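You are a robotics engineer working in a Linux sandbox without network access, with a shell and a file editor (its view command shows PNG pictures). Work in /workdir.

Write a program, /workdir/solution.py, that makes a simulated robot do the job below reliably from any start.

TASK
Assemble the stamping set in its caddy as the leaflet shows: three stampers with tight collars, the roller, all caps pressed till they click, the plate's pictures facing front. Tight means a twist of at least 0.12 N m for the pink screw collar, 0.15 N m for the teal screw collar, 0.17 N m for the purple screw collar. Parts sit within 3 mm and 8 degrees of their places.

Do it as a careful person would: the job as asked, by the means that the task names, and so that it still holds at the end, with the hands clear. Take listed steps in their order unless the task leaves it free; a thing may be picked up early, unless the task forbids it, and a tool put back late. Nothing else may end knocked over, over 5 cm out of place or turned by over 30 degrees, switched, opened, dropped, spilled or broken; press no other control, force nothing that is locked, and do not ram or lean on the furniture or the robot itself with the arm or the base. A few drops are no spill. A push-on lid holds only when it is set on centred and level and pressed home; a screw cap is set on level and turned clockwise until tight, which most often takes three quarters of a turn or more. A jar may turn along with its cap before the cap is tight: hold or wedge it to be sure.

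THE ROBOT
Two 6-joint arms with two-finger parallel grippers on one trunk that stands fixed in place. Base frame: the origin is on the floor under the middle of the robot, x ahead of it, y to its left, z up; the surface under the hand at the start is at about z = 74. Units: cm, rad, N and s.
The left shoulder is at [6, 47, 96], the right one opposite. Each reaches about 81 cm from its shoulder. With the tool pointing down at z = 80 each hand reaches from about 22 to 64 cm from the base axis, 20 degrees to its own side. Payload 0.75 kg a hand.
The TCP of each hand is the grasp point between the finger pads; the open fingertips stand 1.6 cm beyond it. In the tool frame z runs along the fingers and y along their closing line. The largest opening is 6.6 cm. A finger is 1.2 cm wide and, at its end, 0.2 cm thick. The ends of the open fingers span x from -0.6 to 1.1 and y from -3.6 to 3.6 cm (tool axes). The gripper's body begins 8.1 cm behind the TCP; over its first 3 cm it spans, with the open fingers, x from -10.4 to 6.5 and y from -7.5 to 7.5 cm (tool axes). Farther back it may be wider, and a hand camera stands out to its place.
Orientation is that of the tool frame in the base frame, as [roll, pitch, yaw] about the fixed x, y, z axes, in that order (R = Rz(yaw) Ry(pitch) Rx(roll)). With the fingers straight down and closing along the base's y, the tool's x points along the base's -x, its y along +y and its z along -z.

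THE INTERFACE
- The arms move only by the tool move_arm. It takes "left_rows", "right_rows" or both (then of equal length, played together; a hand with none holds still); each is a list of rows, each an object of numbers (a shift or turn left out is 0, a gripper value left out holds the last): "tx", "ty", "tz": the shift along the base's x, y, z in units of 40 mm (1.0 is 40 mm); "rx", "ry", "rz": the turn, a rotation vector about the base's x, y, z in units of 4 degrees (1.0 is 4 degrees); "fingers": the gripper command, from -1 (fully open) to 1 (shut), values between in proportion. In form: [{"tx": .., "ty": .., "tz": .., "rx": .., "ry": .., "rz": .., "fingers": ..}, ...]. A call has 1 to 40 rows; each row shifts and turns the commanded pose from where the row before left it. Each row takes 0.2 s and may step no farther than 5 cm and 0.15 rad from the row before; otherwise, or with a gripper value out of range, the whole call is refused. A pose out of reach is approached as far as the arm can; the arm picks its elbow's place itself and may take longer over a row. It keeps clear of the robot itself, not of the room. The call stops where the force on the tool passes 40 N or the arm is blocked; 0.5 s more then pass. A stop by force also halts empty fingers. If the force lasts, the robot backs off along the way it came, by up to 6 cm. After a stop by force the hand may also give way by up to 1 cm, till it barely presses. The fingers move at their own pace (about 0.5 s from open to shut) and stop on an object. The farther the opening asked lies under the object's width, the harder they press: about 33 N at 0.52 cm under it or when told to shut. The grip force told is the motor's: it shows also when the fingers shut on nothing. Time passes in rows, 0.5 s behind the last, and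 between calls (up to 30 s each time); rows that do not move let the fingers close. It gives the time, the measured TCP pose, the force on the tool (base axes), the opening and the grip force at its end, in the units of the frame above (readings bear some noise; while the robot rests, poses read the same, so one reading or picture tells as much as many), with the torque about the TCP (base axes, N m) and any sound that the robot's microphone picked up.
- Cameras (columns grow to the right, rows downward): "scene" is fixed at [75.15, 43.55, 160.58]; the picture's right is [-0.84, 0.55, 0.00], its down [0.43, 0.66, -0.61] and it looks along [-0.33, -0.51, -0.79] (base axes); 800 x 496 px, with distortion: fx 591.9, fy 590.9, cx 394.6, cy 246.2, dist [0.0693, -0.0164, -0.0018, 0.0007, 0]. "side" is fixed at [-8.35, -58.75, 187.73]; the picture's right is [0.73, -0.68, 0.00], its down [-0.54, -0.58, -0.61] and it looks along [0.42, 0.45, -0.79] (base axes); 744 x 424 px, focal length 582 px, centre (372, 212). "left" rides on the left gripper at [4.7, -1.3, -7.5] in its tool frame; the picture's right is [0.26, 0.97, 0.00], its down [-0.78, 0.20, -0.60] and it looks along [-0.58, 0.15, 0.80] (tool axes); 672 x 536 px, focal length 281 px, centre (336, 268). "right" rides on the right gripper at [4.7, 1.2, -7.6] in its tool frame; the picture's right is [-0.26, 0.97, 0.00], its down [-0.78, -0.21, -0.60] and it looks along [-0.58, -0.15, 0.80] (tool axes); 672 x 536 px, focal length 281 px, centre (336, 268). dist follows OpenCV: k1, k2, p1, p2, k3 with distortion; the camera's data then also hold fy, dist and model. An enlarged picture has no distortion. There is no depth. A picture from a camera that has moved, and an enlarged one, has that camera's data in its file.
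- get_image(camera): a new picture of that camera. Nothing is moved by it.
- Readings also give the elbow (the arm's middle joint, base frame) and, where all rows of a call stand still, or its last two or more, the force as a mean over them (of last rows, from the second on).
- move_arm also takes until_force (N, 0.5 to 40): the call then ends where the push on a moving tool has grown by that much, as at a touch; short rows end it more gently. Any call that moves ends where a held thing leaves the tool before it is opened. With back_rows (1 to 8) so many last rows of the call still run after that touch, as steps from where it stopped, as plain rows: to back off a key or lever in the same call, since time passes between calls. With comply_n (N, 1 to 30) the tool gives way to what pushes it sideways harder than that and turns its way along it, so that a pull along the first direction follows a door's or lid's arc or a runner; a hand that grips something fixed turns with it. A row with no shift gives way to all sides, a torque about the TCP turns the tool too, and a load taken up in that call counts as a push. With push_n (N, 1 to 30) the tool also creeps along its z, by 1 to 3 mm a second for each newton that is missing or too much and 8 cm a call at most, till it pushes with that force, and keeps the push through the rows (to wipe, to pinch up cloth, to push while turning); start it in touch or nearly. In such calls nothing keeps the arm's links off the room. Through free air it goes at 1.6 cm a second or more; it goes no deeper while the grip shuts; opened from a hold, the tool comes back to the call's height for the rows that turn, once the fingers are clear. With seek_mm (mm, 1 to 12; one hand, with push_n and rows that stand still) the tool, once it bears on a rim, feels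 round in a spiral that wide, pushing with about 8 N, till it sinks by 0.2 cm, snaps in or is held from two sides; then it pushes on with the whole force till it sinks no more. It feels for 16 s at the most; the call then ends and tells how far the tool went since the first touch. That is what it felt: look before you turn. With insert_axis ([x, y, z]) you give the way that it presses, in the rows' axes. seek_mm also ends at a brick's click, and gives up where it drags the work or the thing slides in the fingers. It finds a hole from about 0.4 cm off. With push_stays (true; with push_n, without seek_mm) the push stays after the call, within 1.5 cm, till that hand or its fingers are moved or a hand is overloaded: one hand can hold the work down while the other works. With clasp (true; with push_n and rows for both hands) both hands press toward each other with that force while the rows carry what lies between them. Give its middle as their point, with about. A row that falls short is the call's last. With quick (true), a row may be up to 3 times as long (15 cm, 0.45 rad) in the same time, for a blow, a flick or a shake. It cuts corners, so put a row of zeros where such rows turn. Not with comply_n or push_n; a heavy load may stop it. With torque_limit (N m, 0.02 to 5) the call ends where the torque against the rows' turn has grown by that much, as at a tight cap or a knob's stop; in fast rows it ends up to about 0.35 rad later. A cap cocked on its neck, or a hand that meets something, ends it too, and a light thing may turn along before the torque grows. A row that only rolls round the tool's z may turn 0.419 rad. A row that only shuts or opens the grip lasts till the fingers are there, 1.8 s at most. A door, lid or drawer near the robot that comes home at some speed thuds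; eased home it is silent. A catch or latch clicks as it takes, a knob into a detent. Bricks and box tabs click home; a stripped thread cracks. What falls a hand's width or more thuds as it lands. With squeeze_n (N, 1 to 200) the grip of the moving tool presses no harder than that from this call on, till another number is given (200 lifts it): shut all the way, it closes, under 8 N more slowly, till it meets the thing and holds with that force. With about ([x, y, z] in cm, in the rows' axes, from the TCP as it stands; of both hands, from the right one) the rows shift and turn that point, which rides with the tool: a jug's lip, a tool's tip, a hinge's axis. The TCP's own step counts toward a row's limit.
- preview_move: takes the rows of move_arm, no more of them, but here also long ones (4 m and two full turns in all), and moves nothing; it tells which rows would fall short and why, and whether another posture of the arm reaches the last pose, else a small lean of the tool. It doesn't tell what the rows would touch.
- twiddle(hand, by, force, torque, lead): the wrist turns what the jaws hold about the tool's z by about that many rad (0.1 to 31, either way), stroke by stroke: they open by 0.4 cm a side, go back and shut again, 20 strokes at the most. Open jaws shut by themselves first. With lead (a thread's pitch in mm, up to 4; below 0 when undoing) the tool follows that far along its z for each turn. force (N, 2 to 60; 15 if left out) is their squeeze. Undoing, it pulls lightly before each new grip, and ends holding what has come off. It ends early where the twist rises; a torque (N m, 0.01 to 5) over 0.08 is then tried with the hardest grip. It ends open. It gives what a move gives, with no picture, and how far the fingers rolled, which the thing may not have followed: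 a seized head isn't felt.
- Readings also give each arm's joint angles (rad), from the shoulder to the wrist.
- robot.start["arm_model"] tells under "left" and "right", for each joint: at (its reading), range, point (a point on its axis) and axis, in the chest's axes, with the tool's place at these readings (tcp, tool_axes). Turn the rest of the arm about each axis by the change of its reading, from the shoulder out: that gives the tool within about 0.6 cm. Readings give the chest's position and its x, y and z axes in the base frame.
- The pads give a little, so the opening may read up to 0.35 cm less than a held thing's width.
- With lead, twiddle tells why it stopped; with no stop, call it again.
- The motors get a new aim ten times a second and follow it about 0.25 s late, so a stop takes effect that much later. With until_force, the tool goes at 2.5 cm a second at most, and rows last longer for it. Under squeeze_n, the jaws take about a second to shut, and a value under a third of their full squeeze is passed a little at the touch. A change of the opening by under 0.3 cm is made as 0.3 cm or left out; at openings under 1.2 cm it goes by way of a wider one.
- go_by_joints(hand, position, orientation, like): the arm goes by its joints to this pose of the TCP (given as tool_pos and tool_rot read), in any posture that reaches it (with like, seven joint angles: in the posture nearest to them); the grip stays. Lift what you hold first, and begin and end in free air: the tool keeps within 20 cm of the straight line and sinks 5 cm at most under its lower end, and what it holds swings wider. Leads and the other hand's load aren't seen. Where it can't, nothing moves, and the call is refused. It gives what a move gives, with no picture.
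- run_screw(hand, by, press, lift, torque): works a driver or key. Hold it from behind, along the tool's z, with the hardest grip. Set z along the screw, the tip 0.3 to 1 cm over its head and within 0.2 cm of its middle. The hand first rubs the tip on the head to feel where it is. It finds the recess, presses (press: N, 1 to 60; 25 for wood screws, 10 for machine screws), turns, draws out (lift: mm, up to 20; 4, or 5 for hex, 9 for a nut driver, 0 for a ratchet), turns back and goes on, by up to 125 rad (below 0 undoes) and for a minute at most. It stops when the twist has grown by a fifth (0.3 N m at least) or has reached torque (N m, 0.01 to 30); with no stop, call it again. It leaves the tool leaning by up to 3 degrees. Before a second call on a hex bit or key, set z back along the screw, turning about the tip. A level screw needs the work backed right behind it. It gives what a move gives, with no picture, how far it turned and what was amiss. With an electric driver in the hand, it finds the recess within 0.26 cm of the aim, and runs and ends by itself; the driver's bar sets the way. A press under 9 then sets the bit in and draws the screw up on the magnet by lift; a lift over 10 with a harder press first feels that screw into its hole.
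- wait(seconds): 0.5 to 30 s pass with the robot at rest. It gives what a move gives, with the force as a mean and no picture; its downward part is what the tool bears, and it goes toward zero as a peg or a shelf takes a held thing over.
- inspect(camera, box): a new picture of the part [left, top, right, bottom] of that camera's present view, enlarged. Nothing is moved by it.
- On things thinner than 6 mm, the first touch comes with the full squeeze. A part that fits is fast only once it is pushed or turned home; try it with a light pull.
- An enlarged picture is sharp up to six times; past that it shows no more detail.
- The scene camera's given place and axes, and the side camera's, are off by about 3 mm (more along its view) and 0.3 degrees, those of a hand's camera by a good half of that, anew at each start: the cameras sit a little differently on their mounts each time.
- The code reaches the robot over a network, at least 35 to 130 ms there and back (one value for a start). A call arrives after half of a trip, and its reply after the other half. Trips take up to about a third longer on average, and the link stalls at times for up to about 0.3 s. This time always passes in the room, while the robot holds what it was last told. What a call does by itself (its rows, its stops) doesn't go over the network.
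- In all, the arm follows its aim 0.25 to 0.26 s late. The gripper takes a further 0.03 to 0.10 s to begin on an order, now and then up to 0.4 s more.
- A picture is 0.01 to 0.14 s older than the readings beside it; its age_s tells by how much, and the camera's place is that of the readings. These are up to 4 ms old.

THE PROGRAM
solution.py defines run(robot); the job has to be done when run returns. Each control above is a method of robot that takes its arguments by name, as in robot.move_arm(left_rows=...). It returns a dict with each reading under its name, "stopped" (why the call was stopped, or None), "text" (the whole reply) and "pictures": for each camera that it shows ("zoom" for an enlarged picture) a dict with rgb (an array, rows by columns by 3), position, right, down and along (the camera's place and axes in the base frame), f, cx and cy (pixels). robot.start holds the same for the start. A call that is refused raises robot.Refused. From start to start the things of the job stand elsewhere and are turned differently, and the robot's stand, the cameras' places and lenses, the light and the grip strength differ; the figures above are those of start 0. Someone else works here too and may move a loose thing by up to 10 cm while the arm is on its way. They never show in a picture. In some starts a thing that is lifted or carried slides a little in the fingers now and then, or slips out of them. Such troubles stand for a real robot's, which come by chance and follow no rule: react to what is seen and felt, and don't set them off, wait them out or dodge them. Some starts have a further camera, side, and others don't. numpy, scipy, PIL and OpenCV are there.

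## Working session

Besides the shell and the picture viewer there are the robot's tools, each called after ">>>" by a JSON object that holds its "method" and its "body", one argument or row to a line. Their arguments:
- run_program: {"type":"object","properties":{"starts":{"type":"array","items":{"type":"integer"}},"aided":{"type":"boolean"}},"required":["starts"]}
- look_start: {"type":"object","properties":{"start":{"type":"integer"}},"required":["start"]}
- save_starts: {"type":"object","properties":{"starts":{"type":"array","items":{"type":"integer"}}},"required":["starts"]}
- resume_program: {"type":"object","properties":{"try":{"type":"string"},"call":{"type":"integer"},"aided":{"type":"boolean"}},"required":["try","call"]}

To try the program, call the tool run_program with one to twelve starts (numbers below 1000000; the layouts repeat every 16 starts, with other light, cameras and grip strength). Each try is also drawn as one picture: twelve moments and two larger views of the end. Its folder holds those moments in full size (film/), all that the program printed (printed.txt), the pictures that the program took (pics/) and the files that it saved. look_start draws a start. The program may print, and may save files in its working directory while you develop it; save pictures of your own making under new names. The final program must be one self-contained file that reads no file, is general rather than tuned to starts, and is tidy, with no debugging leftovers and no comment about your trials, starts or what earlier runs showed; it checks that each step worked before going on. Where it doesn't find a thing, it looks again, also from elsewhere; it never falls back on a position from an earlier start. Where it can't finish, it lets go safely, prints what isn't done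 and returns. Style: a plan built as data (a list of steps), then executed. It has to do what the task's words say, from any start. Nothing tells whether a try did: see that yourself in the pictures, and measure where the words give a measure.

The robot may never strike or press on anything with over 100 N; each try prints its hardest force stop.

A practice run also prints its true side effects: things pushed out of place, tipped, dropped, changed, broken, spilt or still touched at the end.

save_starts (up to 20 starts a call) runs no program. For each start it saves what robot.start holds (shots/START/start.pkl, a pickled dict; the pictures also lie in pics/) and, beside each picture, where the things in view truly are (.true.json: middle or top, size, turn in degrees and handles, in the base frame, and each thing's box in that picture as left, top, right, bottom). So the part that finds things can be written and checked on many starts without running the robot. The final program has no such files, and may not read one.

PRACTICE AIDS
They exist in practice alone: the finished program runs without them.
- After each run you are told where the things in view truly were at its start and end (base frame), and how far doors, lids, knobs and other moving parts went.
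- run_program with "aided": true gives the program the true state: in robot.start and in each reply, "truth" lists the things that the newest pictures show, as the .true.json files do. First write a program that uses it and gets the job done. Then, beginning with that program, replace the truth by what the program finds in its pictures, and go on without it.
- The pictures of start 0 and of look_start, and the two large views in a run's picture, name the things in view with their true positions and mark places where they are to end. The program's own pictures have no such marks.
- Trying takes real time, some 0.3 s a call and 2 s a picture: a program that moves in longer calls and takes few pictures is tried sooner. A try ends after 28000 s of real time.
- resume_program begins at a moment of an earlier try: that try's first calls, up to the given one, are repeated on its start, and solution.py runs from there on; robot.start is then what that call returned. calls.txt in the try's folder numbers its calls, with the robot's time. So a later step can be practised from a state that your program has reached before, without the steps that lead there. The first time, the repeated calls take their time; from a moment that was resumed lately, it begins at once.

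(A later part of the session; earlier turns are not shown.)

```bash
cd /workdir; cat src/46_find.py
```

```text
# ---------------------------------------------------------------- finding parts

SURE_SCORE, FAIR_SCORE, LEAST_SCORE = 0.75, 0.58, 0.42


@dataclass
class Sighting:
    """A fitted pose, how well it explains the picture in all, and the share of its edges that showed."""
    pose: np.ndarray
    score: float
    support: float = 0.0


def fill(mask, view, points, value):
    corners = cv2.convexHull(np.clip(view.project(points), -1e3, 1e4).astype(np.float32))
    return cv2.fillConvexPoly(mask, np.round(corners * 16).astype(np.int32), value, cv2.LINE_8, 4)


def silhouette(view, shape, pose):
    """The pixels in which a part shows its colour."""
    mask = np.zeros_like(view.clear)
    for piece in shape.pieces:
        fill(mask, view, apply(pose, piece), 1)
    if shape.bore:
        ends = [fill(np.zeros_like(mask), view, apply(pose, ring(shape.bore, height)), 1) for height in (0.3, shape.height)]
        mask &= 1 - (ends[0] & ends[1])
    if shape.kind == 'plate' and apply(inv(pose), view.eye[None])[0, 0] < -0.1:
        face = (shape.points[shape.points[:, 0] < 0] - shape.middle) * [1, 0.97, 0.97] + shape.middle
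        fill(mask, view, apply(pose, face), 0)
    return mask


def template(view, shape, pose):
    """Weights that give the mean inside a part's silhouette less the mean just round it."""
    inside = silhouette(view, shape, pose)
    width = 2 * int(0.45 * view.fineness) + 1
    around = cv2.dilate(inside, cv2.getStructuringElement(cv2.MORPH_ELLIPSE, (width, width))) - inside
    return (inside / max(inside.sum(), 1) - around / max(around.sum(), 1)).astype(np.float32)


def overlap(view, shape, pose):
    """How well a part's colour fills its silhouette and ends there: 1 at best."""
    weights, evidence = template(view, shape, pose) * view.clear, view.evidence(shape.colour)
    inside, around = np.maximum(weights, 0), np.maximum(-weights, 0)
    return (inside * evidence).sum() / max(inside.sum(), 0.4) - (around * evidence).sum() / max(around.sum(), 0.4)


def slide_to_match(view, shape, pose, reach):
    """Slides a part level, by up to reach, to where its silhouette matches best."""
    weights = template(view, shape, pose)
    left, top, width, height = cv2.boundingRect((weights != 0).astype(np.uint8))
    if not width:
        return Sighting(pose, -1.0)
    steps = int(reach * view.fineness)
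    evidence = np.where(view.clear, view.evidence(shape.colour), np.float32(0.35))
    evidence = np.pad(evidence, steps)[top:top + height + 2 * steps, left:left + width + 2 * steps]
    scores = cv2.matchTemplate(evidence, weights[top:top + height, left:left + width], cv2.TM_CCORR)
    _, score, _, best = cv2.minMaxLoc(scores)
    middle = shape.middle_at(pose)
    return Sighting(shift(view.on_level(view.project(middle) + np.array(best) - steps, middle[2]) - middle) @ pose, score)


def polish(view, shape, pose, freedom, pivot):
    """Fits a pose to the silhouette alone; for the plate, which is too thin to show two edges."""
    def placed(amounts):
        return nudge(shift(pivot), freedom @ amounts) @ shift(-pivot) @ pose

    random, best, spread = np.random.default_rng(0), np.zeros(freedom.shape[1]), np.eye(freedom.shape[1])
    for _ in range(7):
        trials = np.r_[best[None], best + random.standard_normal((70, len(best))) @ spread.T]
        scores = np.array([overlap(view, shape, placed(amounts)) - 0.01 * amounts @ amounts for amounts in trials])
        elite = trials[np.argsort(-scores)[:10]]
        best, spread = elite[0], np.linalg.cholesky(np.cov(elite.T) + 0.003 * np.eye(len(best)))
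    return placed(best)


class Finder:
    """Measures the parts' poses in views of the scene."""

    def __init__(self, scene):
        self.scene = scene

    def window(self, view, part, point, half, fineness):
        """A crop about a point in which the known things in front of it are blanked."""
        crop = view.crop(point, half, fineness)
        self.scene.mark_zones(crop)
        in_front = [other for other in self.scene.standing([part])
                    if norm(other.middle - view.eye) < norm(point - view.eye) and norm((other.middle - point)[:2]) > 1.5]
        self.scene.cover(crop, in_front, 0.1, crop.clear)
        return crop

    def close_window(self, view, part, pose):
        shape = part.shape
        return self.window(view, part, shape.middle_at(pose), shape.extent + 2.5, 24)

    def edges_in_scene(self, crop, part):
        """The edge model of a part, less what is hidden and with due regard to things of its colour."""
        alike, others = np.ones_like(crop.clear), self.scene.standing([part])
        self.scene.cover(crop, [other for other in others if other.shape.colour == part.shape.colour], 0.1, alike)
        caddy, outline = self.scene.caddy, part_edges(part.shape)
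        if part.shape.kind == 'barrel':
            socket = np.r_[SOCKETS[part.shape.colour], 0]
            crop.hide(apply(caddy, socket + ring(SOCKET_SIZES[part.shape.colour] * 1.15, 0, 6, np.pi / 6)), 1, alike)

        def model(view, pose):
            edges = outline(view, pose)
            shown = (edges.points[:, 2] > caddy[2, 3] + 0.15) | (self.scene.inset(CADDY_BOX, edges.points) < 0)
            rays = edges.points[:, None] + unit(view.eye - edges.points)[:, None] * np.arange(0.15, 8, 0.3)[:, None]
            for other in others:
                if norm((other.middle - part.shape.middle_at(pose))[:2]) < 2:
                    shown &= shape_distance(other.shape, other.pose, rays).min(1) > 0.04
            beside = view.sample(alike, view.project(edges.points) + 3 * edges.normals)
            style = np.where(beside, edges.style, CREASE)
            return Edges(edges.points[shown], edges.normals[shown], style[shown], edges.colour)
        return model

    def refine(self, crop, part, pose, freedom, reach, pivot=None):
        """Fits a part that may be off the pose by reach cm, and scores the fit."""
        shape = part.shape
        pivot = shape.middle_at(pose) if pivot is None else pivot
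        if shape.kind == 'plate':
            pose = polish(crop, shape, pose, freedom, pivot)
            score = overlap(crop, shape, pose) + 0.15
            return Sighting(pose, score, score)
        finest = max(2.0, 0.08 * crop.fineness)
        reaches = [r for r in reach * crop.fineness * 0.65 ** np.arange(6) if r > finest] + [finest] * 2
        fit = fit_edges([crop], self.edges_in_scene(crop, part), pose, freedom, reaches, pivot)
        support = fit.support * min(1.0, fit.count / 25)
        return Sighting(fit.pose, 0.5 * support + 0.5 * overlap(crop, shape, fit.pose), support)

    def rest_freedom(self, part, pose):
        """How far a resting part may be off a pose; more where it may lean on the board's edge."""
        middle = part.shape.middle_at(pose)
        leaning = min(abs(self.scene.inset(box, middle)) for box in (BOARD_BOX, CADDY_BOX)) < part.shape.radius + 1
        lying = abs(pose[2, 2]) < 0.7
        tilt = 0.12 if leaning or part.shape.kind == 'plate' else 0.04 if lying else 0.015
        return np.diag([0.5, 0.5, 0.35 if leaning else 0.12, tilt, tilt, 0.04 if part.shape.kind == 'plate' else 0.25])

    def rests(self, shape, point):
        """The ways in which a part may rest at a point, in groups that look alike."""
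        spot = self.scene.ground(point)
        groups = []
        for tilt in rad(shape.rests):
            period = shape.symmetry if abs(np.cos(tilt)) > 0.9 else 2 * np.pi
            groups.append([shape.resting(spot, tilt, yaw) for yaw in np.arange(0, max(period - 0.01, 0.01), rad(15))])
        if abs(self.scene.inset(BOARD_BOX, spot)) < shape.radius + 0.5:
            inward = np.diff(self.scene.inset(BOARD_BOX, spot + 0.01 * np.array([[-X, X], [-Y, Y], [Z, Z]])))[:, 0]
            foot = np.r_[spot[:2], self.scene.caddy[2, 3] + BOARD_TOP - BOARD_HEIGHT / 2]
            over_edge = shift(foot) @ turn(unit(np.cross(inward, Z)), BOARD_HEIGHT / (1.6 * shape.radius)) @ shift(-spot)
            groups.append([over_edge @ pose for pose in groups[0]])
        return groups

    def fit_resting(self, view, part, pose, reach):
        """Fits a loose part near a pose; one that is not upright has to fit the better."""
        crop = self.close_window(view, part, pose)
        pose = slide_to_match(crop, part.shape, pose, reach).pose
        sighting = self.refine(crop, part, pose, self.rest_freedom(part, pose), 0.45)
        sighting.score -= 0.0 if pose[2, 2] > 0.9 else 0.03 if pose[2, 2] > -0.9 else 0.08
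        return sighting

    def identify(self, view, part, point, reach, thorough=False):
        """The best sighting of a loose part within reach of a point."""
        shape = part.shape
        coarse = self.window(view, part, point, shape.extent + reach + 2.5, 14 if shape.kind == 'plate' else 9)
        starts = []
        for group in self.rests(shape, point):
            matches = sorted((slide_to_match(coarse, shape, pose, reach) for pose in group), key=lambda s: -s.score)
            starts += matches[:1] + [s for s in matches if s.pose[:3, 2] @ matches[0].pose[:3, 2] < -0.5][:1]
            starts += matches[1:4] if thorough and len(group) == 4 else []
        least = max(0.2, max(start.score for start in starts) - (0.3 if thorough else 0.15))
        sightings = [Sighting(None, 0.0)]
        for start in starts:
            if start.score > least:
                middle = shape.middle_at(start.pose)
                pose = shift(self.settle(view, middle, self.scene.ground(point)[2]) - middle) @ start.pose
                sightings.append(self.fit_resting(view, part, pose, 0.6))
        return max(sightings, key=lambda s: s.score)

    def settle(self, view, middle, assumed):
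        """Moves a point along its ray, if the ground under it is not at the assumed height."""
        for drop in (CADDY_HEIGHT, CADDY_HEIGHT + BOARD_HEIGHT, 0.0):
            height = self.scene.caddy[2, 3] - drop
            moved = view.on_level(view.project(middle), middle[2] + height - assumed)
            if abs(self.scene.ground(moved)[2] - height) < 0.01:
                return moved
        return middle

    def seeds(self, view, colour):
        """Spots on and about the board where something of this colour may be."""
        scene, fineness = self.scene, 5
        free = view.clear.copy()
        scene.cover(view, scene.standing(), 0.3, free)
        if colour == 'pale':
            for box in (PLATE_HOLDER, HANDLE_BLOCK):
                scene.cover_box(view, scene.fixture(box), 0.2, free)
        for colour_in_socket, socket in SOCKETS.items():
            view.hide(apply(scene.caddy, np.r_[socket, 0] + ring(1.2 * SOCKET_SIZES[colour_in_socket], 0)), 1, free)
        if scene.leaflet is not None:
            scene.cover_box(view, scene.leaflet_box(), -0.3, free)
        x, y = np.meshgrid(np.arange(-28, 26, 1 / fineness), np.arange(-47, 47, 1 / fineness), indexing='ij')
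        spots = apply(scene.caddy, np.dstack([x, y, np.full_like(x, BOARD_TOP + 1.2)]))
        pixels = view.project(spots)
        rgb = cv2.GaussianBlur(view.rgb, (0, 0), max(0.3, 0.4 * view.scale(scene.caddy[:3, 3]) / fineness))
        inside = (pixels.clip(0, np.array(rgb.shape[1::-1]) - 1.0))
        usable = view.sample(free, pixels) * (view.local(spots)[..., 2] > 2) * (spots[..., 0] > ROBOT_BENCH[1][0])
        chart = Image(view.sample(rgb, inside), fineness)
        scene.mark_zones(view)
        chart.clear, chart.zones = usable.astype(np.uint8), view.zones[tuple(np.moveaxis(inside.astype(int), 2, 0)[::-1])]
        evidence = chart.evidence(colour) * usable
        blobs = cv2.GaussianBlur(evidence, (0, 0), 0.8 * fineness) - cv2.GaussianBlur(evidence, (0, 0), 3 * fineness)
        peaks = (blobs == cv2.dilate(blobs, np.ones((5 * fineness, 5 * fineness)))) & (blobs > (0.05 if colour == 'blue' else 0.14))
        return spots[peaks][np.argsort(-blobs[peaks])][:8]

    def confirm(self, views, part, pose):
        """A sighting as the three views that show its place best judge it together."""
        points, middle = apply(pose, part.shape.points[::5]), part.shape.middle_at(pose)
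        merits = [view.sample(view.clear, view.project(points)).mean() ** 6 * min(view.scale(middle), 25) for view in views]
        best = [index for index in np.argsort(merits)[::-1][:3] if merits[index] >= min(5, max(merits))]
        sightings = sorted((self.fit_resting(views[index], part, pose, 0.8) for index in best), key=lambda s: -s.score)
        return Sighting(sightings[0].pose, np.average([s.score for s in sightings], weights=(3, 2, 1)[:len(best)]))

    def search(self, view_groups, parts):
        """Looks for lost parts; later groups of views are searched only for what is still in doubt."""
        views = [view for group in view_groups for view in group]
        for colour in (*HUES, 'pale'):
            options = {part: [] for part in parts if part.shape.colour == colour}
            for group in view_groups:
                options = {part: known for part, known in options.items() if part.pose is None or part.score < SURE_SCORE}
                for part in options:
                    part.pose = None
                seeds = [(view, seed) for view in group if options for seed in self.seeds(view, colour)]
                for part, known in options.items():
                    found = [self.identify(view, part, seed, 1.5 + 0.35 * part.shape.height) for view, seed in seeds]
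                    for sighting in sorted(found, key=lambda s: -s.score)[:6]:
                        if sighting.score > LEAST_SCORE and not any(part.shape.alike(sighting.pose, s.pose) for s in known):
                            known.append(self.confirm(views, part, sighting.pose))
                self.share_out(options)

    @staticmethod
    def share_out(options):
        """Gives each part one of its sightings at most, no two in one place, for the highest total score."""
        def total(choice):
            chosen = [(part.shape, sighting) for part, sighting in zip(options, choice) if sighting]
            if any(shape_distance(a, seen_a.pose, b.middle_at(seen_b.pose)) < 0.8
                   for (a, seen_a), (b, seen_b) in itertools.permutations(chosen, 2)):
                return -1.0
            return sum(sighting.score - LEAST_SCORE for _, sighting in chosen)

        shortlists = [[None] + sorted(known, key=lambda s: -s.score)[:4] for known in options.values()]
        for part, sighting in zip(options, max(itertools.product(*shortlists), key=total)):
            if sighting:
                part.pose, part.score = sighting.pose, sighting.score
```

```bash
cd /workdir; cat src/50_hand.py src/55_planner.py
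```

```text
# ---------------------------------------------------------------- a hand

FULL_OPENING, FULL_SQUEEZE = 6.6, 200
PAD = np.array([0.45, 0.0, 0.9])
FINGERTIP = np.array([0.85, 0.0, 1.5])
# Sections of a finger in the tool frame: z, x from and to, inner and outer face beyond half the opening.
FINGER = np.array([(1.5, -0.15, 1.05, 0.0, 0.25), (-5.5, -2.2, 3.1, 0.5, 2.7), (-8.1, -2.2, 3.1, 0.5, 2.7)])
# The rail, the two camera blocks and the wrist: opposite corners in the tool frame.
GRIPPER_BOXES = np.array([[(-2.2, -7.5, -11), (3.1, 7.5, -8)], [(4.2, -2.4, -10.2), (6.5, 2.4, -7.9)],
                          [(-11.4, -2.5, -15), (-6, 2.5, -10.5)], [(-3.7, -3, -23), (2.5, 3, -11)]])
JOINT_STIFFNESS = np.array([150.0, 330.0, 220.0, 40.0, 85.0, 12.0])
ROW_KEYS, ROW_UNITS = ('tx', 'ty', 'tz', 'rx', 'ry', 'rz'), np.r_[[4.0] * 3, [rad(4.0)] * 3]


def finger_corners(opening, side):
    return np.array([(x, side * (opening / 2 + y), z) for z, *sizes in FINGER for x in sizes[:2] for y in sizes[2:]])


def finger_points(opening):
    """Points all over both fingers, in the tool frame."""
    points = []
    for z in (1.5, 0.7, -0.3, -1.5, -3.0, -5.5, -8.1):
        _, back, front, inner, outer = (np.interp(-z, -FINGER[:, 0], column) for column in FINGER.T)
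        points += [(x, side * (opening / 2 + y), z)
                   for x in np.linspace(back, front, 3) for y in (inner, outer) for side in (-1, 1)]
    return np.array(points)


def box_points(low, high):
    """Points on the faces of a box."""
    grid = np.array(list(itertools.product(*(np.linspace(a, b, int((b - a) / 3.1) + 2) for a, b in zip(low, high)))))
    return grid[(np.isclose(grid, low) | np.isclose(grid, high)).any(1)]


GRIPPER_BODY = np.concatenate([box_points(*box) for box in GRIPPER_BOXES])


def gripper_points(opening):
    return np.r_[finger_points(opening), GRIPPER_BODY]


def sticking(q):
    """Middle and half width of the band, from a joint's aim, in which friction lets it come to rest."""
    weight = gravity_torque(q)
    middle = np.array([0, 3.5, 8, 0, -1, 1]) + np.array([0, 1.84, 0, 13, 10, 0]) * weight
    half = np.array([3, 4.5, 7.5, 3, 4, 3]) + np.array([0, 1.06, 0, 0, 0, 0]) * np.abs(weight)
    return middle / 1000, half / 1000


class Link:
    """The robot, its latest readings and the sounds heard so far."""

    def __init__(self, robot):
        self.robot, self.reading, self.sounds = robot, robot.start, []

    def call(self, control, **arguments):
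        try:
            reply = getattr(self.robot, control)(**arguments)
        except self.robot.Refused as refusal:
            raise Trouble(f'{control} was refused: {refusal}') from refusal
        if 'left_tool_pos' in reply:
            self.reading = reply
        self.sounds += [line for line in reply.get('text', '').splitlines() if line.startswith('heard')]
        return reply

    def picture(self, camera, box=None):
        if box is None:
            return self.call('get_image', camera=camera)['pictures'][camera]
        return self.call('inspect', camera=camera, box=[int(round(v)) for v in box])['pictures']['zoom']


class Hand:
    """Moves one arm. Poses are true ones: the arm model stands between them and the readings.

    The intent is where the joints are meant to be. The aim, which the robot is told, lies beyond it
    by their sag, by their friction (side says which way each last ran) and by the trim that landing finds.
    """

    def __init__(self, link, name):
        self.link, self.name, self.left = link, name, 1 if name == 'left' else -1
        start = link.reading
        shoulder = np.add(start['arm_model'][name]['point'][1], start['chest position'])
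        picture = start['pictures'][name] if name in start['pictures'] else link.picture(name)
        self.model = ArmModel(shoulder, inv(self.read_pose) @ upright_pose(camera_of(picture)))
        self.intent = self.aim = self.q
        self.side, self.trim, self.fix = np.zeros(6), np.zeros(6), np.eye(4)
        self.part = self.hold = None
        self.parked = False

    def reading(self, key):
        return np.array(self.link.reading[f'{self.name}_{key}'], float)

    @property
    def read_pose(self):
        return make_pose(self.reading('tool_pos'), Rotation.from_euler('xyz', self.reading('tool_rot')).as_matrix())

    @property
    def q(self):
        return self.model.joints_as_read(self.read_pose)

    @property
    def pose(self):
        return self.pose_at(self.q)

    @property
    def opening(self):
        return float(self.reading('width'))

    def pose_at(self, q):
        return self.fix @ self.model.tool(q)

    def solve(self, pose):
        return self.model.solve(inv(self.fix) @ pose)

    def hulls(self):
        """Corners of convex bodies that enclose the gripper and the arm."""
        elbow, wrist, _ = chain(self.q)
        joints = self.model.shoulder + np.array([np.zeros(3), elbow, wrist])
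        links = [np.r_[a + 5.5 * BOX_CORNERS, b + 5.5 * BOX_CORNERS] for a, b in zip(joints, joints[1:])]
        boxes = [box.mean(0) + BOX_CORNERS * (box[1] - box[0] + 2) / 2 for box in GRIPPER_BOXES]
        return links + [apply(self.pose, body) for body in boxes + [finger_corners(self.opening, side) for side in (-1, 1)]]

    def send(self, aims, opening=None, **options):
        """Sends one row for each aim; after a stop the arm is left where it is."""
        for first in range(0, len(aims), 40):
            batch = chain(np.array([self.aim, *aims[first:first + 40]]))[2]
            rows = [dict(zip(ROW_KEYS, map(float, step))) for step in twist_to(batch[:-1], batch[1:]) / ROW_UNITS]
            if opening is not None:
                rows[0]['fingers'] = float(np.clip(1 - 2 * opening / FULL_OPENING, -1, 1))
            stopped = self.link.call('move_arm', **{self.name + '_rows': rows}, **options)['stopped']
            self.aim = aims[first:first + 40][-1]
            if stopped or 'seek_mm' in options:
                self.anchor()
            if stopped and 'seek_mm' not in options:
                raise Trouble(stopped)

    def anchor(self):
        """Holds the arm where it is, by an aim that the robot and this program agree on."""
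        self.intent, self.side = self.q, np.zeros(6)
        self.aim = self.intent - sticking(self.intent)[0]
        pose = self.model.as_read(self.aim)
        try:
            self.link.call('go_by_joints', hand=self.name, position=pose[:3, 3].tolist(),
                           orientation=Rotation.from_matrix(pose[:3, :3]).as_euler('xyz').tolist(),
                           like=self.reading('joint angles').tolist())
        except Trouble:
            self.aim = self.q

    def aims_along(self, path, push):
        """Aims that take the joints along a path while the tool pushes down with this force."""
        corners = np.array([self.intent, *path])
        fine = np.concatenate([np.linspace(a, b, int(np.abs(b - a).max() / 0.01) + 3)[1:]
                               for a, b in zip(corners, corners[1:])])
        sides = []
        for step in np.diff(fine, axis=0, prepend=corners[:1]):
            self.side = np.clip(self.side + step / 0.003, -1, 1)
            sides.append(self.side)
        self.intent = fine[-1]
        middle, half = sticking(fine)
        aims = fine - middle + np.array(sides) * half - self.trim
        return aims - np.array([jacobian(q)[2] for q in fine]) * push / 100 / JOINT_STIFFNESS if push else aims

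    def rows_along(self, path, speed, spin=0.13, push=0.0):
        """The aims of rows that follow a path by at most speed cm and spin rad each."""
        aims = np.r_[self.aim[None], self.aims_along(path, push)]
        steps = twist_to(chain(aims[:-1])[2], chain(aims[1:])[2])
        effort = np.max([norm(steps[:, :3], axis=1) / speed, norm(steps[:, 3:], axis=1) / spin,
                         np.abs(np.diff(aims, axis=0)).max(1) / 0.2], 0)
        run = np.r_[0, np.cumsum(effort + 1e-9)]
        places = np.linspace(0, run[-1], int(np.ceil(run[-1])) + 1)[1:]
        return list(np.array([np.interp(places, run, angles) for angles in aims.T]).T)

    def follow(self, path, speed=3.0, spin=0.13, push=0.0):
        aims = self.rows_along(path, speed, spin, push)
        self.parked = False
        self.send(aims + aims[-1:])

    def joints_for(self, poses):
        return np.clip(self.solve(poses), JOINT_LOW - 0.08, JOINT_HIGH + 0.025)

    def glide(self, goal, speed=1.2, push=0.0):
        """Goes straight to a pose."""
        start = self.pose_at(self.intent)
        twist = twist_to(start, goal)
        count = int(max(norm(twist[:3]) / 0.7, norm(twist[3:]) / 0.08)) + 1
        self.follow(self.joints_for(nudge(start, np.linspace(0, 1, count + 1)[1:, None] * twist)), speed, 0.1, push)

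    def rise(self, height):
        self.glide(shift(height * Z) @ self.pose_at(self.intent))

    def set_fingers(self, opening, squeeze=FULL_SQUEEZE):
        self.send([self.aim] * 2, opening, squeeze_n=squeeze)

    def relax(self):
        """Stops pushing and pulling."""
        self.intent, self.side = self.q, np.zeros(6)
        self.follow([self.intent], 0.8)

    def land(self, goal, point=PAD, tolerance=0.06, tries=4, onward=(0, 0, -1.2, 0, 0, 0)):
        """Comes to a pose in free air till this point of the tool is there.

        The joints stick, so each try backs off and comes in with every joint running as it will for the onward twist.
        """
        target = self.joints_for(goal)
        way = np.linalg.solve(jacobian(target), onward)
        way *= min(1.0, 0.1 / np.abs(way).max())
        run_up = way + np.where(way < -1e-3, -1, 1) * np.maximum(0.012 - np.abs(way), 0)
        for attempt in range(tries):
            self.follow([target - run_up], 1.5, 0.1)
            self.follow([target - way / 2, target], 0.45, 0.03)
            error = (apply(self.pose, point[None]) - apply(goal, point[None]))[0]
            if norm(error[:2]) < tolerance and abs(error[2]) < 2.5 * tolerance:
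                break
            if attempt < tries - 1:
                self.trim = np.clip(self.trim + (self.q - target) * (0.7 if attempt else 1.0), -0.03, 0.03)

    def feel_round(self, push):
        """Lets the robot feel in a spiral for the opening under what it holds."""
        self.send([self.aim] * 2, push_n=push, seek_mm=4, insert_axis=[0, 0, -1])


# ---------------------------------------------------------------- choosing grasps

SPINS, LEANS = rad(np.arange(0, 360, 15)), rad(np.arange(-150, 151, 7.5))
MOST_TILT, FINGER_ROOM, REGRASP_COST = rad(62), 1.7, 7.0
JOINT_COMFORT = np.array([0.2, 0.2, 0.3, 0.8, 0.3, 0.4])


def opening_for(grip):
    return min(grip.width + FINGER_ROOM, FULL_OPENING)


def lookout(tool, rise):
    """A pose this much higher than the tool's, from which its camera still sees what lay between the fingers."""
    return shift(rise * (1 + 0.5 * tool[..., 2, 2:3]) * Z) @ tool @ shift(-0.5 * rise * Z)


def squeeze_cost(room, least, ample, weight):
    return np.where(room < least, np.inf, weight * ramp(room, ample, least) ** 2)


def station_cost(scene, hand, tools, opening, rise, stack, carried=None):
    """How bad it is to bring the tool straight down, from this high, to each of these poses.

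    The parts of the stack are the ones worked on; the fingers may come close to them.
    """
    tilts = np.arccos(np.clip(-tools[:, 2, 2], -1, 1))
    costs = np.where(tilts > MOST_TILT, np.inf, 0.6 * (tilts / MOST_TILT) ** 2 + 4 * np.abs(tools[:, 2, 1]))
    outline, worst = gripper_points(opening), np.zeros(len(tools))
    for station in (tools, shift(0.4 * rise * Z) @ tools, shift(rise * Z) @ tools, lookout(tools, rise + 2)):
        alive = np.flatnonzero(np.isfinite(costs + worst))
        q = hand.model.solve(station[alive])
        cost = squeeze_cost(np.minimum(q - JOINT_LOW, JOINT_HIGH - q) / JOINT_COMFORT, 0, 1, 2.5).sum(1)
        reached = np.isfinite(cost)
        points = apply(station[alive[reached]], outline)
        cost[reached] += squeeze_cost(scene.over_ground(points, stack).min(1), 0.1, 0.45, 3)
        cost[reached] += squeeze_cost(scene.to_obstacles(points, [carried, *stack], 1.6).min(1), 0.25, 1.6, 5)
        worst[alive] = np.maximum(worst[alive], cost)
    return costs + worst


def grasps_on(shape):
    """Tool poses in a part's frame, by grip, spin and lean, and what speaks against each."""
    poses, costs = [], []
    for grip in shape.grips:
        tools = shift(grip.height * Z + grip.aside * Y) @ tool_frame(SPINS[:, None], LEANS) @ shift(-PAD - grip.short * Z)
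        fits = shape_distance(shape, np.eye(4), apply(tools, finger_points(grip.width + 0.2))).min(-1) > 0
        if shape.kind == 'plate':
            fits &= np.abs(tools[..., 0, 1]) > 0.99
        poses.append(tools)
        costs.append(np.where(fits, grip.cost, np.inf))
    return np.array(poses), np.array(costs)


@dataclass(eq=False)
class Place:
    """Where a part may be put: its pose, how deep it sinks in there, on what, and the cost still to come."""
    pose: np.ndarray
    entry: float = 0.0
    stack: tuple = ()
    value: float = 0.0
    is_seat: bool = False


@dataclass
class Grasp:
    hand: Hand
    tool: np.ndarray
    grip: Grip
    rise: float


class Route:
    """Chooses the hand and the grasp that take a part to its seat, by way of rests on the board if need be."""

    def __init__(self, scene, hands, part, seats):
        self.scene, self.hands, self.part, self.places = scene, hands, part, list(seats)
        self.grasps, self.dislikes = grasps_on(part.shape)
        self.onward = np.min([self.fold(self.table(seat)) + seat.value for seat in seats], 0)

    def rise(self, place, grip):
        """How far the hand has to come up to clear the part, or for the part to come clear."""
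        top = apply(place.pose, self.part.shape.points)[:, 2].max()
        return max(top - apply(place.pose, grip.height * Z[None])[0, 2] + 1.6, place.entry + 0.6)

    def cost(self, hand, place, tools, grip):
        there = Part(self.part.name, self.part.shape, place.pose)

        def station(poses):
            return station_cost(self.scene, hand, poses, opening_for(grip), self.rise(place, grip),
                                (there, *place.stack), self.part)

        costs = station(tools)
        if place.is_seat:
            sight = unit(tools[:, :3, :3] @ (hand.model.mount[:3, 3] - PAD))
            costs += np.minimum(((np.arcsin(sight[:, 2]) - rad(38)) / rad(25)) ** 2, 2.5)
            costs += ramp(tools[:, 2, 0], 0, 0.5) + 1.5 * ramp(tools[:, 2, 2], -0.75, -0.45)
            if self.part.shape.kind == 'collar':
                costs += np.minimum(station(place.pose @ turn(Z, rad(-45)) @ inv(place.pose) @ tools), 3)
        return costs

    def table(self, place):
        """The cost of every hand and grasp for the part in this place."""
        costs = np.full((len(self.hands), *self.dislikes.shape), np.inf)
        for (h, hand), (g, grip) in itertools.product(enumerate(self.hands), enumerate(self.part.shape.grips)):
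            usable = np.isfinite(self.dislikes[g])
            costs[h, g][usable] = self.cost(hand, place, place.pose @ self.grasps[g][usable], grip)
        return costs

    def fold(self, costs):
        """The costs if the part may be put down with any spin that leaves it the same."""
        period = max(1, round(self.part.shape.symmetry / SPINS[1]))
        return np.tile(costs.reshape(*costs.shape[:2], -1, period, len(LEANS)).min(2), (len(SPINS) // period, 1))

    def free_spots(self):
        """A few spots on the board with the most room round them."""
        grid = np.array(list(itertools.product(np.arange(-17, 7, 1.5), np.arange(-28, 29, 2.0), [BOARD_TOP])))
        spots = apply(self.scene.caddy, grid)
        room = np.min([self.scene.to_obstacles(spots + Z, [self.part], 7.0), -self.scene.inset(CADDY_BOX, spots),
                       self.scene.inset(BOARD_BOX, spots) + 1], 0)
        chosen = []
        for index in np.argsort(-room):
            if room[index] > self.part.shape.radius + 1 and all(norm(spots[index] - spot) > 9 for spot in chosen):
                chosen.append(spots[index])
        return chosen[:5]

    def add_rests(self, tilts):
        """Brings rests on the board into play, each valued by the cheapest way on from there."""
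        shape, rests = self.part.shape, []
        for spot, tilt in itertools.product(self.free_spots(), tilts):
            for yaw in rad(np.arange(0, 360, 30)) if tilt else [0.0]:
                pose = shape.resting(spot, rad(tilt), yaw)
                points = apply(pose, shape.points)
                if min(self.scene.to_obstacles(points, [self.part]).min(), -self.scene.inset(CADDY_BOX, points).max(),
                       self.scene.inset(BOARD_BOX, points).min() + 0.5) > 0.8:
                    rests.append(Place(pose))
        tables = [self.table(rest) for rest in rests]
        for _ in range(3):
            for rest, table in zip(rests, tables):
                rest.value = (table + self.dislikes + self.onward).min() + REGRASP_COST * (1 if rest.pose[2, 2] > 0.9 else 1.3)
                self.onward = np.minimum(self.onward, self.fold(table) + rest.value)
        self.places += [rest for rest in rests if np.isfinite(rest.value)]

    def choose_grasp(self):
        """The best grasp for the part as it lies; a hand that is at work likes to stay as it is."""
        place, shape = self.origin(), self.part.shape
        taking = self.table(place) + self.dislikes
        for h, hand in enumerate(self.hands):
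            if not hand.parked and norm(hand.pose[:3, 3] - self.part.middle) < 15:
                turned = norm(twist_to(hand.pose, place.pose @ self.grasps)[..., 3:], axis=-1)
                taking[h] += np.minimum(2 * turned, 1.0) - 1.0
        if (taking + self.onward).min() > REGRASP_COST + 3 and len(self.places) == 1:
            self.add_rests([tilt for tilt in shape.rests[:2] if tilt == 0 or place.pose[2, 2] < 0.7])
        totals = taking + self.onward
        if not np.isfinite(totals.min()):
            raise Trouble(f'no grasp takes the {self.part.name} to its place')
        h, g, s, k = np.unravel_index(totals.argmin(), totals.shape)
        return Grasp(self.hands[h], place.pose @ self.grasps[g, s, k], shape.grips[g], self.rise(place, shape.grips[g]))

    def origin(self):
        """The part's present place; it may stand in a holder."""
        held_up = min(box_distance(*self.scene.fixture(box), self.part.pose[:3, 3]) for box in (PLATE_HOLDER, HANDLE_BLOCK))
        return Place(self.part.pose, 2.0 if held_up < 0.5 else 0.0, value=100.0)

    def choose_place(self, hand, grip, places):
        """The best of these places for the part as it is held, and the pose that it is to have there."""
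        spins = turn(Z, np.arange(0, 2 * np.pi - 0.01, self.part.shape.symmetry or rad(7.5)))
        best = (np.inf, None, None)
        for place in sorted(places, key=lambda place: place.value):
            if place.value < best[0]:
                costs = self.cost(hand, place, place.pose @ spins @ inv(hand.hold), grip) + place.value
                if costs.min() < best[0]:
                    best = (costs.min(), place, place.pose @ spins[costs.argmin()])
        return best[1:]


def work_poses(scene, hand, spot, point, opening, stack):
    """Tool poses, by tilt and azimuth, that put a point of the tool on a spot, and their costs."""
    azimuths = heading(spot - hand.model.shoulder) + rad(np.arange(-90, 91, 7.5))
    tools = shift(spot) @ tool_frame(azimuths, rad(np.arange(10, 41, 6))[:, None]) @ shift(-point)
    costs = station_cost(scene, hand, tools.reshape(-1, 4, 4), opening, 2.5, stack)
    return tools, costs.reshape(tools.shape[:2])


def choose_stroke(scene, hands, spot, opening, stack):
    """The hand, its first pose and the angle for clockwise strokes about the vertical through a spot."""
    options = []
    for hand in hands:
        tools, costs = work_poses(scene, hand, spot, PAD, opening, stack)
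        for steps in (4, 6, 8, 10, 12, 14):
            worst = np.lib.stride_tricks.sliding_window_view(costs, steps + 1, axis=1).max(-1)
            tilt, last = np.unravel_index(worst.argmin(), worst.shape)
            options.append((worst.min() + 30 / steps, hand, tools[tilt, last + steps], steps * rad(7.5)))
    cost, *choice = min(options, key=lambda option: option[0])
    if not np.isfinite(cost):
        raise Trouble('no hand has room to turn the collar')
    return choice


def choose_press(scene, hands, spot, stack):
    """The hand and its pose for pressing a spot with the shut fingers."""
    options = []
    for hand in hands:
        tools, costs = work_poses(scene, hand, spot + 0.6 * Z, FINGERTIP, 0.0, stack)
        options.append((costs.min(), hand, shift(-0.6 * Z) @ tools[np.unravel_index(costs.argmin(), costs.shape)]))
    cost, *choice = min(options, key=lambda option: option[0])
    if not np.isfinite(cost):
        raise Trouble('no hand has room to press the cap')
    return choice
```

```bash
cd /workdir; cat src/60_rig.py
```

```text
# ---------------------------------------------------------------- moving about and looking

# Views for a hand: the pad's place in the caddy's frame, and the tool's tilt, roll and swing in degrees.
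# They are given for the left hand and mirrored for the right.
CALIBRATION_VIEWS = (((-12, 10, 20), 10, 0, 0), ((-6, 6, 14), 25, -40, 10), ((-8, 12, 13), 10, 50, 0),
                     ((-2, 2, 13), 35, 0, -20), ((-8, 16, 13), 0, -80, 0), ((-10, 0, 13), 20, 40, 0))
SEARCH_VIEWS = (((-8, 22, 24), 15, -30, 0), ((2, 24, 22), 35, 0, 0), ((-4, 34, 18), 10, 0, 0),
                ((-16, 24, 22), 0, 60, 0), ((-16, 2, 24), 10, 0, 0), ((0, 4, 18), 30, 0, 0))
PARKING_PLACE = np.array([15.0, 21.0, 104.0])
FIXED_CAMERA_DOUBT = np.diag(np.r_[[0.4] * 3, [0.006] * 3] ** 2)


class Rig:
    """The two hands and the cameras in the scene."""

    def __init__(self, robot):
        self.link = Link(robot)
        self.hands = [Hand(self.link, name) for name in ('left', 'right')]
        self.fixed_cameras = [name for name in ('scene', 'side') if name in robot.start['pictures']]
        self.scene = self.finder = None

    def prepare(self):
        """Finds the caddy, calibrates both arms on it and finds the parts."""
        for hand in self.hands:
            hand.anchor()
            hand.set_fingers(FULL_OPENING)
            hand.follow([hand.joints_for(self.parking_pose(hand))])
            hand.parked = True
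        for camera in self.fixed_cameras * 2:
            caddy = find_caddy(self.fixed_view(camera))
            if caddy is not None:
                break
        else:
            raise Trouble('the caddy is not to be seen')
        self.scene = Scene(caddy)
        self.finder = Finder(self.scene)
        views = self.tour(CALIBRATION_VIEWS)
        self.scene.leaflet = find_leaflet(views, caddy)
        self.survey(views)

    @staticmethod
    def parking_pose(hand):
        place = PARKING_PLACE * [1, hand.left, 1]
        return shift(place) @ tool_frame(heading(place - hand.model.shoulder), 0.0)

    def travel(self, hand, goal):
        """Goes by the joints to a pose, rising on the way as little as keeps the hand and its load clear."""
        for other in self.hands:
            if other is not hand:
                self.park(other)
        self.swing(hand, goal)

    def park(self, hand):
        if not hand.parked:
            self.swing(hand, self.parking_pose(hand))
            hand.parked = True

    def swing(self, hand, goal):
        points, wanted = gripper_points(hand.opening), 4.5
        if hand.part:
            points, wanted = np.r_[points, apply(hand.hold, hand.part.shape.points[::3])], 2.0
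        hand.fix, hand.trim = np.eye(4), 0.3 * hand.trim
        ends = np.array([hand.intent, hand.joints_for(goal)])
        for lift in np.arange(0, 0.5, 0.03):
            high = lifted(ends, lift)
            swept = apply(hand.model.tool(np.linspace(*high, 30)), points)
            if min(self.scene.to_obstacles(swept, [hand.part], wanted).min(), self.scene.over_ground(swept).min()) >= wanted:
                break
        for corner, speed in ((high[0], 2.0), (high[1], 3.0), (ends[1], 2.0)):
            if np.abs(corner - hand.intent).max() > 0.002:
                hand.follow([corner], speed)

    def hide_arms(self, view, hands, margin):
        for hand in hands:
            for hull in hand.hulls():
                view.hide(hull, margin)

    def fixed_view(self, camera):
        picture = self.link.picture(camera)
        view = View(picture, upright_pose(camera_of(picture)))
        self.hide_arms(view, self.hands, 1)
        return view

    def tiles(self, camera):
        """Enlarged views of the board and the table round it."""
        whole, tiles = self.fixed_view(camera), []
        register(whole, self.scene.caddy, FIXED_CAMERA_DOUBT, self.free_of_parts(whole))
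        for x, y in itertools.product((-17, 8), (-29, 0, 29)):
            pixels = whole.project(apply(self.scene.caddy, np.array([x, y, 0]) + BOX_CORNERS * [15, 18, 3.2]))
            low, high = np.maximum(pixels.min(0), 0), np.minimum(pixels.max(0), whole.clear.shape[::-1])
            if (high - low).min() > 20:
                tiles.append(View(self.link.picture(camera, np.r_[low, high]), whole.pose))
                self.hide_arms(tiles[-1], self.hands, 3)
        return tiles

    def free_of_parts(self, view):
        mask = view.clear.copy()
        self.scene.cover(view, self.scene.standing(), 0.25, mask)
        for box in (PLATE_HOLDER, HANDLE_BLOCK):
            self.scene.cover_box(view, self.scene.fixture(box), 0.2, mask)
        return mask

    def look(self, hand):
        """A view from a hand's camera; where it shows the caddy, it also tells where the hand truly is."""
        picture, q = self.link.picture(hand.name), hand.q
        pose, covariance = hand.model.predict(q)
        view = View(picture, pose)
        for side in (-1, 1):
            view.hide(apply(hand.model.tool(q), finger_corners(hand.opening, side)), 6)
        self.hide_arms(view, [other for other in self.hands if other is not hand], 3)
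        if hand.part:
            hand.part.pose = hand.model.tool(q) @ hand.hold
        fit = register(view, self.scene.caddy, covariance, self.free_of_parts(view))
        if fit:
            hand.model.learn(q, view.pose, fit.information)
        hand.fix = view.pose @ inv(hand.model.predict(q)[0])
        if hand.part:
            hand.part.pose = hand.pose @ hand.hold
        return view

    def tour(self, stations):
        views = []
        for hand in self.hands:
            for place, tilt, roll, swing in stations:
                spot = apply(self.scene.caddy, np.array([place]) * [1, hand.left, 1])[0]
                azimuth = heading(spot - hand.model.shoulder) + rad(swing) * hand.left
                pose = shift(spot) @ tool_frame(azimuth, rad(tilt), rad(roll) * hand.left) @ shift(-PAD)
                if within_limits(hand.model.solve(pose)):
                    self.travel(hand, pose)
                    views.append(self.look(hand))
        return views

    def survey(self, hand_views=()):
        """Checks that the loose parts are where they were, and searches for those that are not."""
        for hand in self.hands:
            self.park(hand)
        groups = [self.tiles(camera) for camera in self.fixed_cameras] + [list(hand_views)]
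        loose = [part for part in self.scene.parts.values() if not part.placed]
        for part in loose:
            if part.pose is not None:
                part.score = self.finder.confirm(sum(groups, []), part, part.pose).score
        self.finder.search(groups, loose)
        if any(part.pose is None or part.score < LEAST_SCORE + 0.08 for part in loose):
            self.finder.search([self.tour(SEARCH_VIEWS), *groups], loose)

    def locate(self, hand, part):
        """Measures a loose part from close by; if it has been moved, looks for it round there."""
        view, was = self.look(hand), part.middle
        sighting = self.finder.identify(view, part, was, 2.0, thorough=True)
        if sighting.score < FAIR_SCORE:
            part.pose = None
            elsewhere = [self.finder.identify(view, part, seed, 1.5 + 0.35 * part.shape.height, thorough=True)
                         for seed in self.finder.seeds(view, part.shape.colour) if norm(seed - was) < 14]
            sighting = max([sighting] + [s for s in elsewhere if s.score > FAIR_SCORE], key=lambda s: s.score)
        if sighting.score < LEAST_SCORE:
            raise Trouble(f'the {part.name} is not where it was')
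        part.pose, part.score = sighting.pose, sighting.score

    def measure_held(self, hand, view, grounded=False):
        """Measures how a part sits in the fingers; it may have slid."""
        part, tool = hand.part, hand.pose
        axis, closing = part.pose[:3, 2], tool[:3, 1]
        crop = self.finder.close_window(view, part, part.pose)

        def fit(shifts, nod, reach):
            spin = 0.0 if part.shape.kind != 'barrel' else 0.12 if grounded else 0.03
            turns = np.c_[closing * nod, axis * spin, np.cross(axis, closing) * (0.04 if grounded else 0.012)]
            freedom = np.block([[shifts, np.zeros((3, 3))], [np.zeros((3, 3)), turns]])
            return self.finder.refine(crop, part, part.pose, freedom, reach, apply(tool, PAD[None])[0])

        steady = fit(np.diag([0.2, 0.2, 0.06]), 0.05, 0.45) if grounded else fit(tool[:3, :3] * 0.05, 0.025, 0.25)
        slid = fit(tool[:3, :3] * [0.5, 0.1, 0.5], 0.2, 0.9)
        sighting = slid if slid.score > steady.score + 0.05 else steady
        if sighting.score > 0.3:
            part.pose, hand.hold = sighting.pose, inv(tool) @ sighting.pose
        return sighting

    def measure_placed(self, view, part, pose, play=1.0):
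        """Fits a part that should stand in this pose on the caddy, with the play that its stack has."""
        foot = np.r_[pose[:2, 3], self.scene.caddy[2, 3] - 1.2]
        spin = 0.03 * (part.shape.kind == 'barrel')
        freedom = np.diag([0.05, 0.05, 0.04, 0.02, 0.02, spin]) * play
        return self.finder.refine(self.finder.close_window(view, part, pose), part, pose, freedom, 0.3 * play ** 0.5, foot)
```

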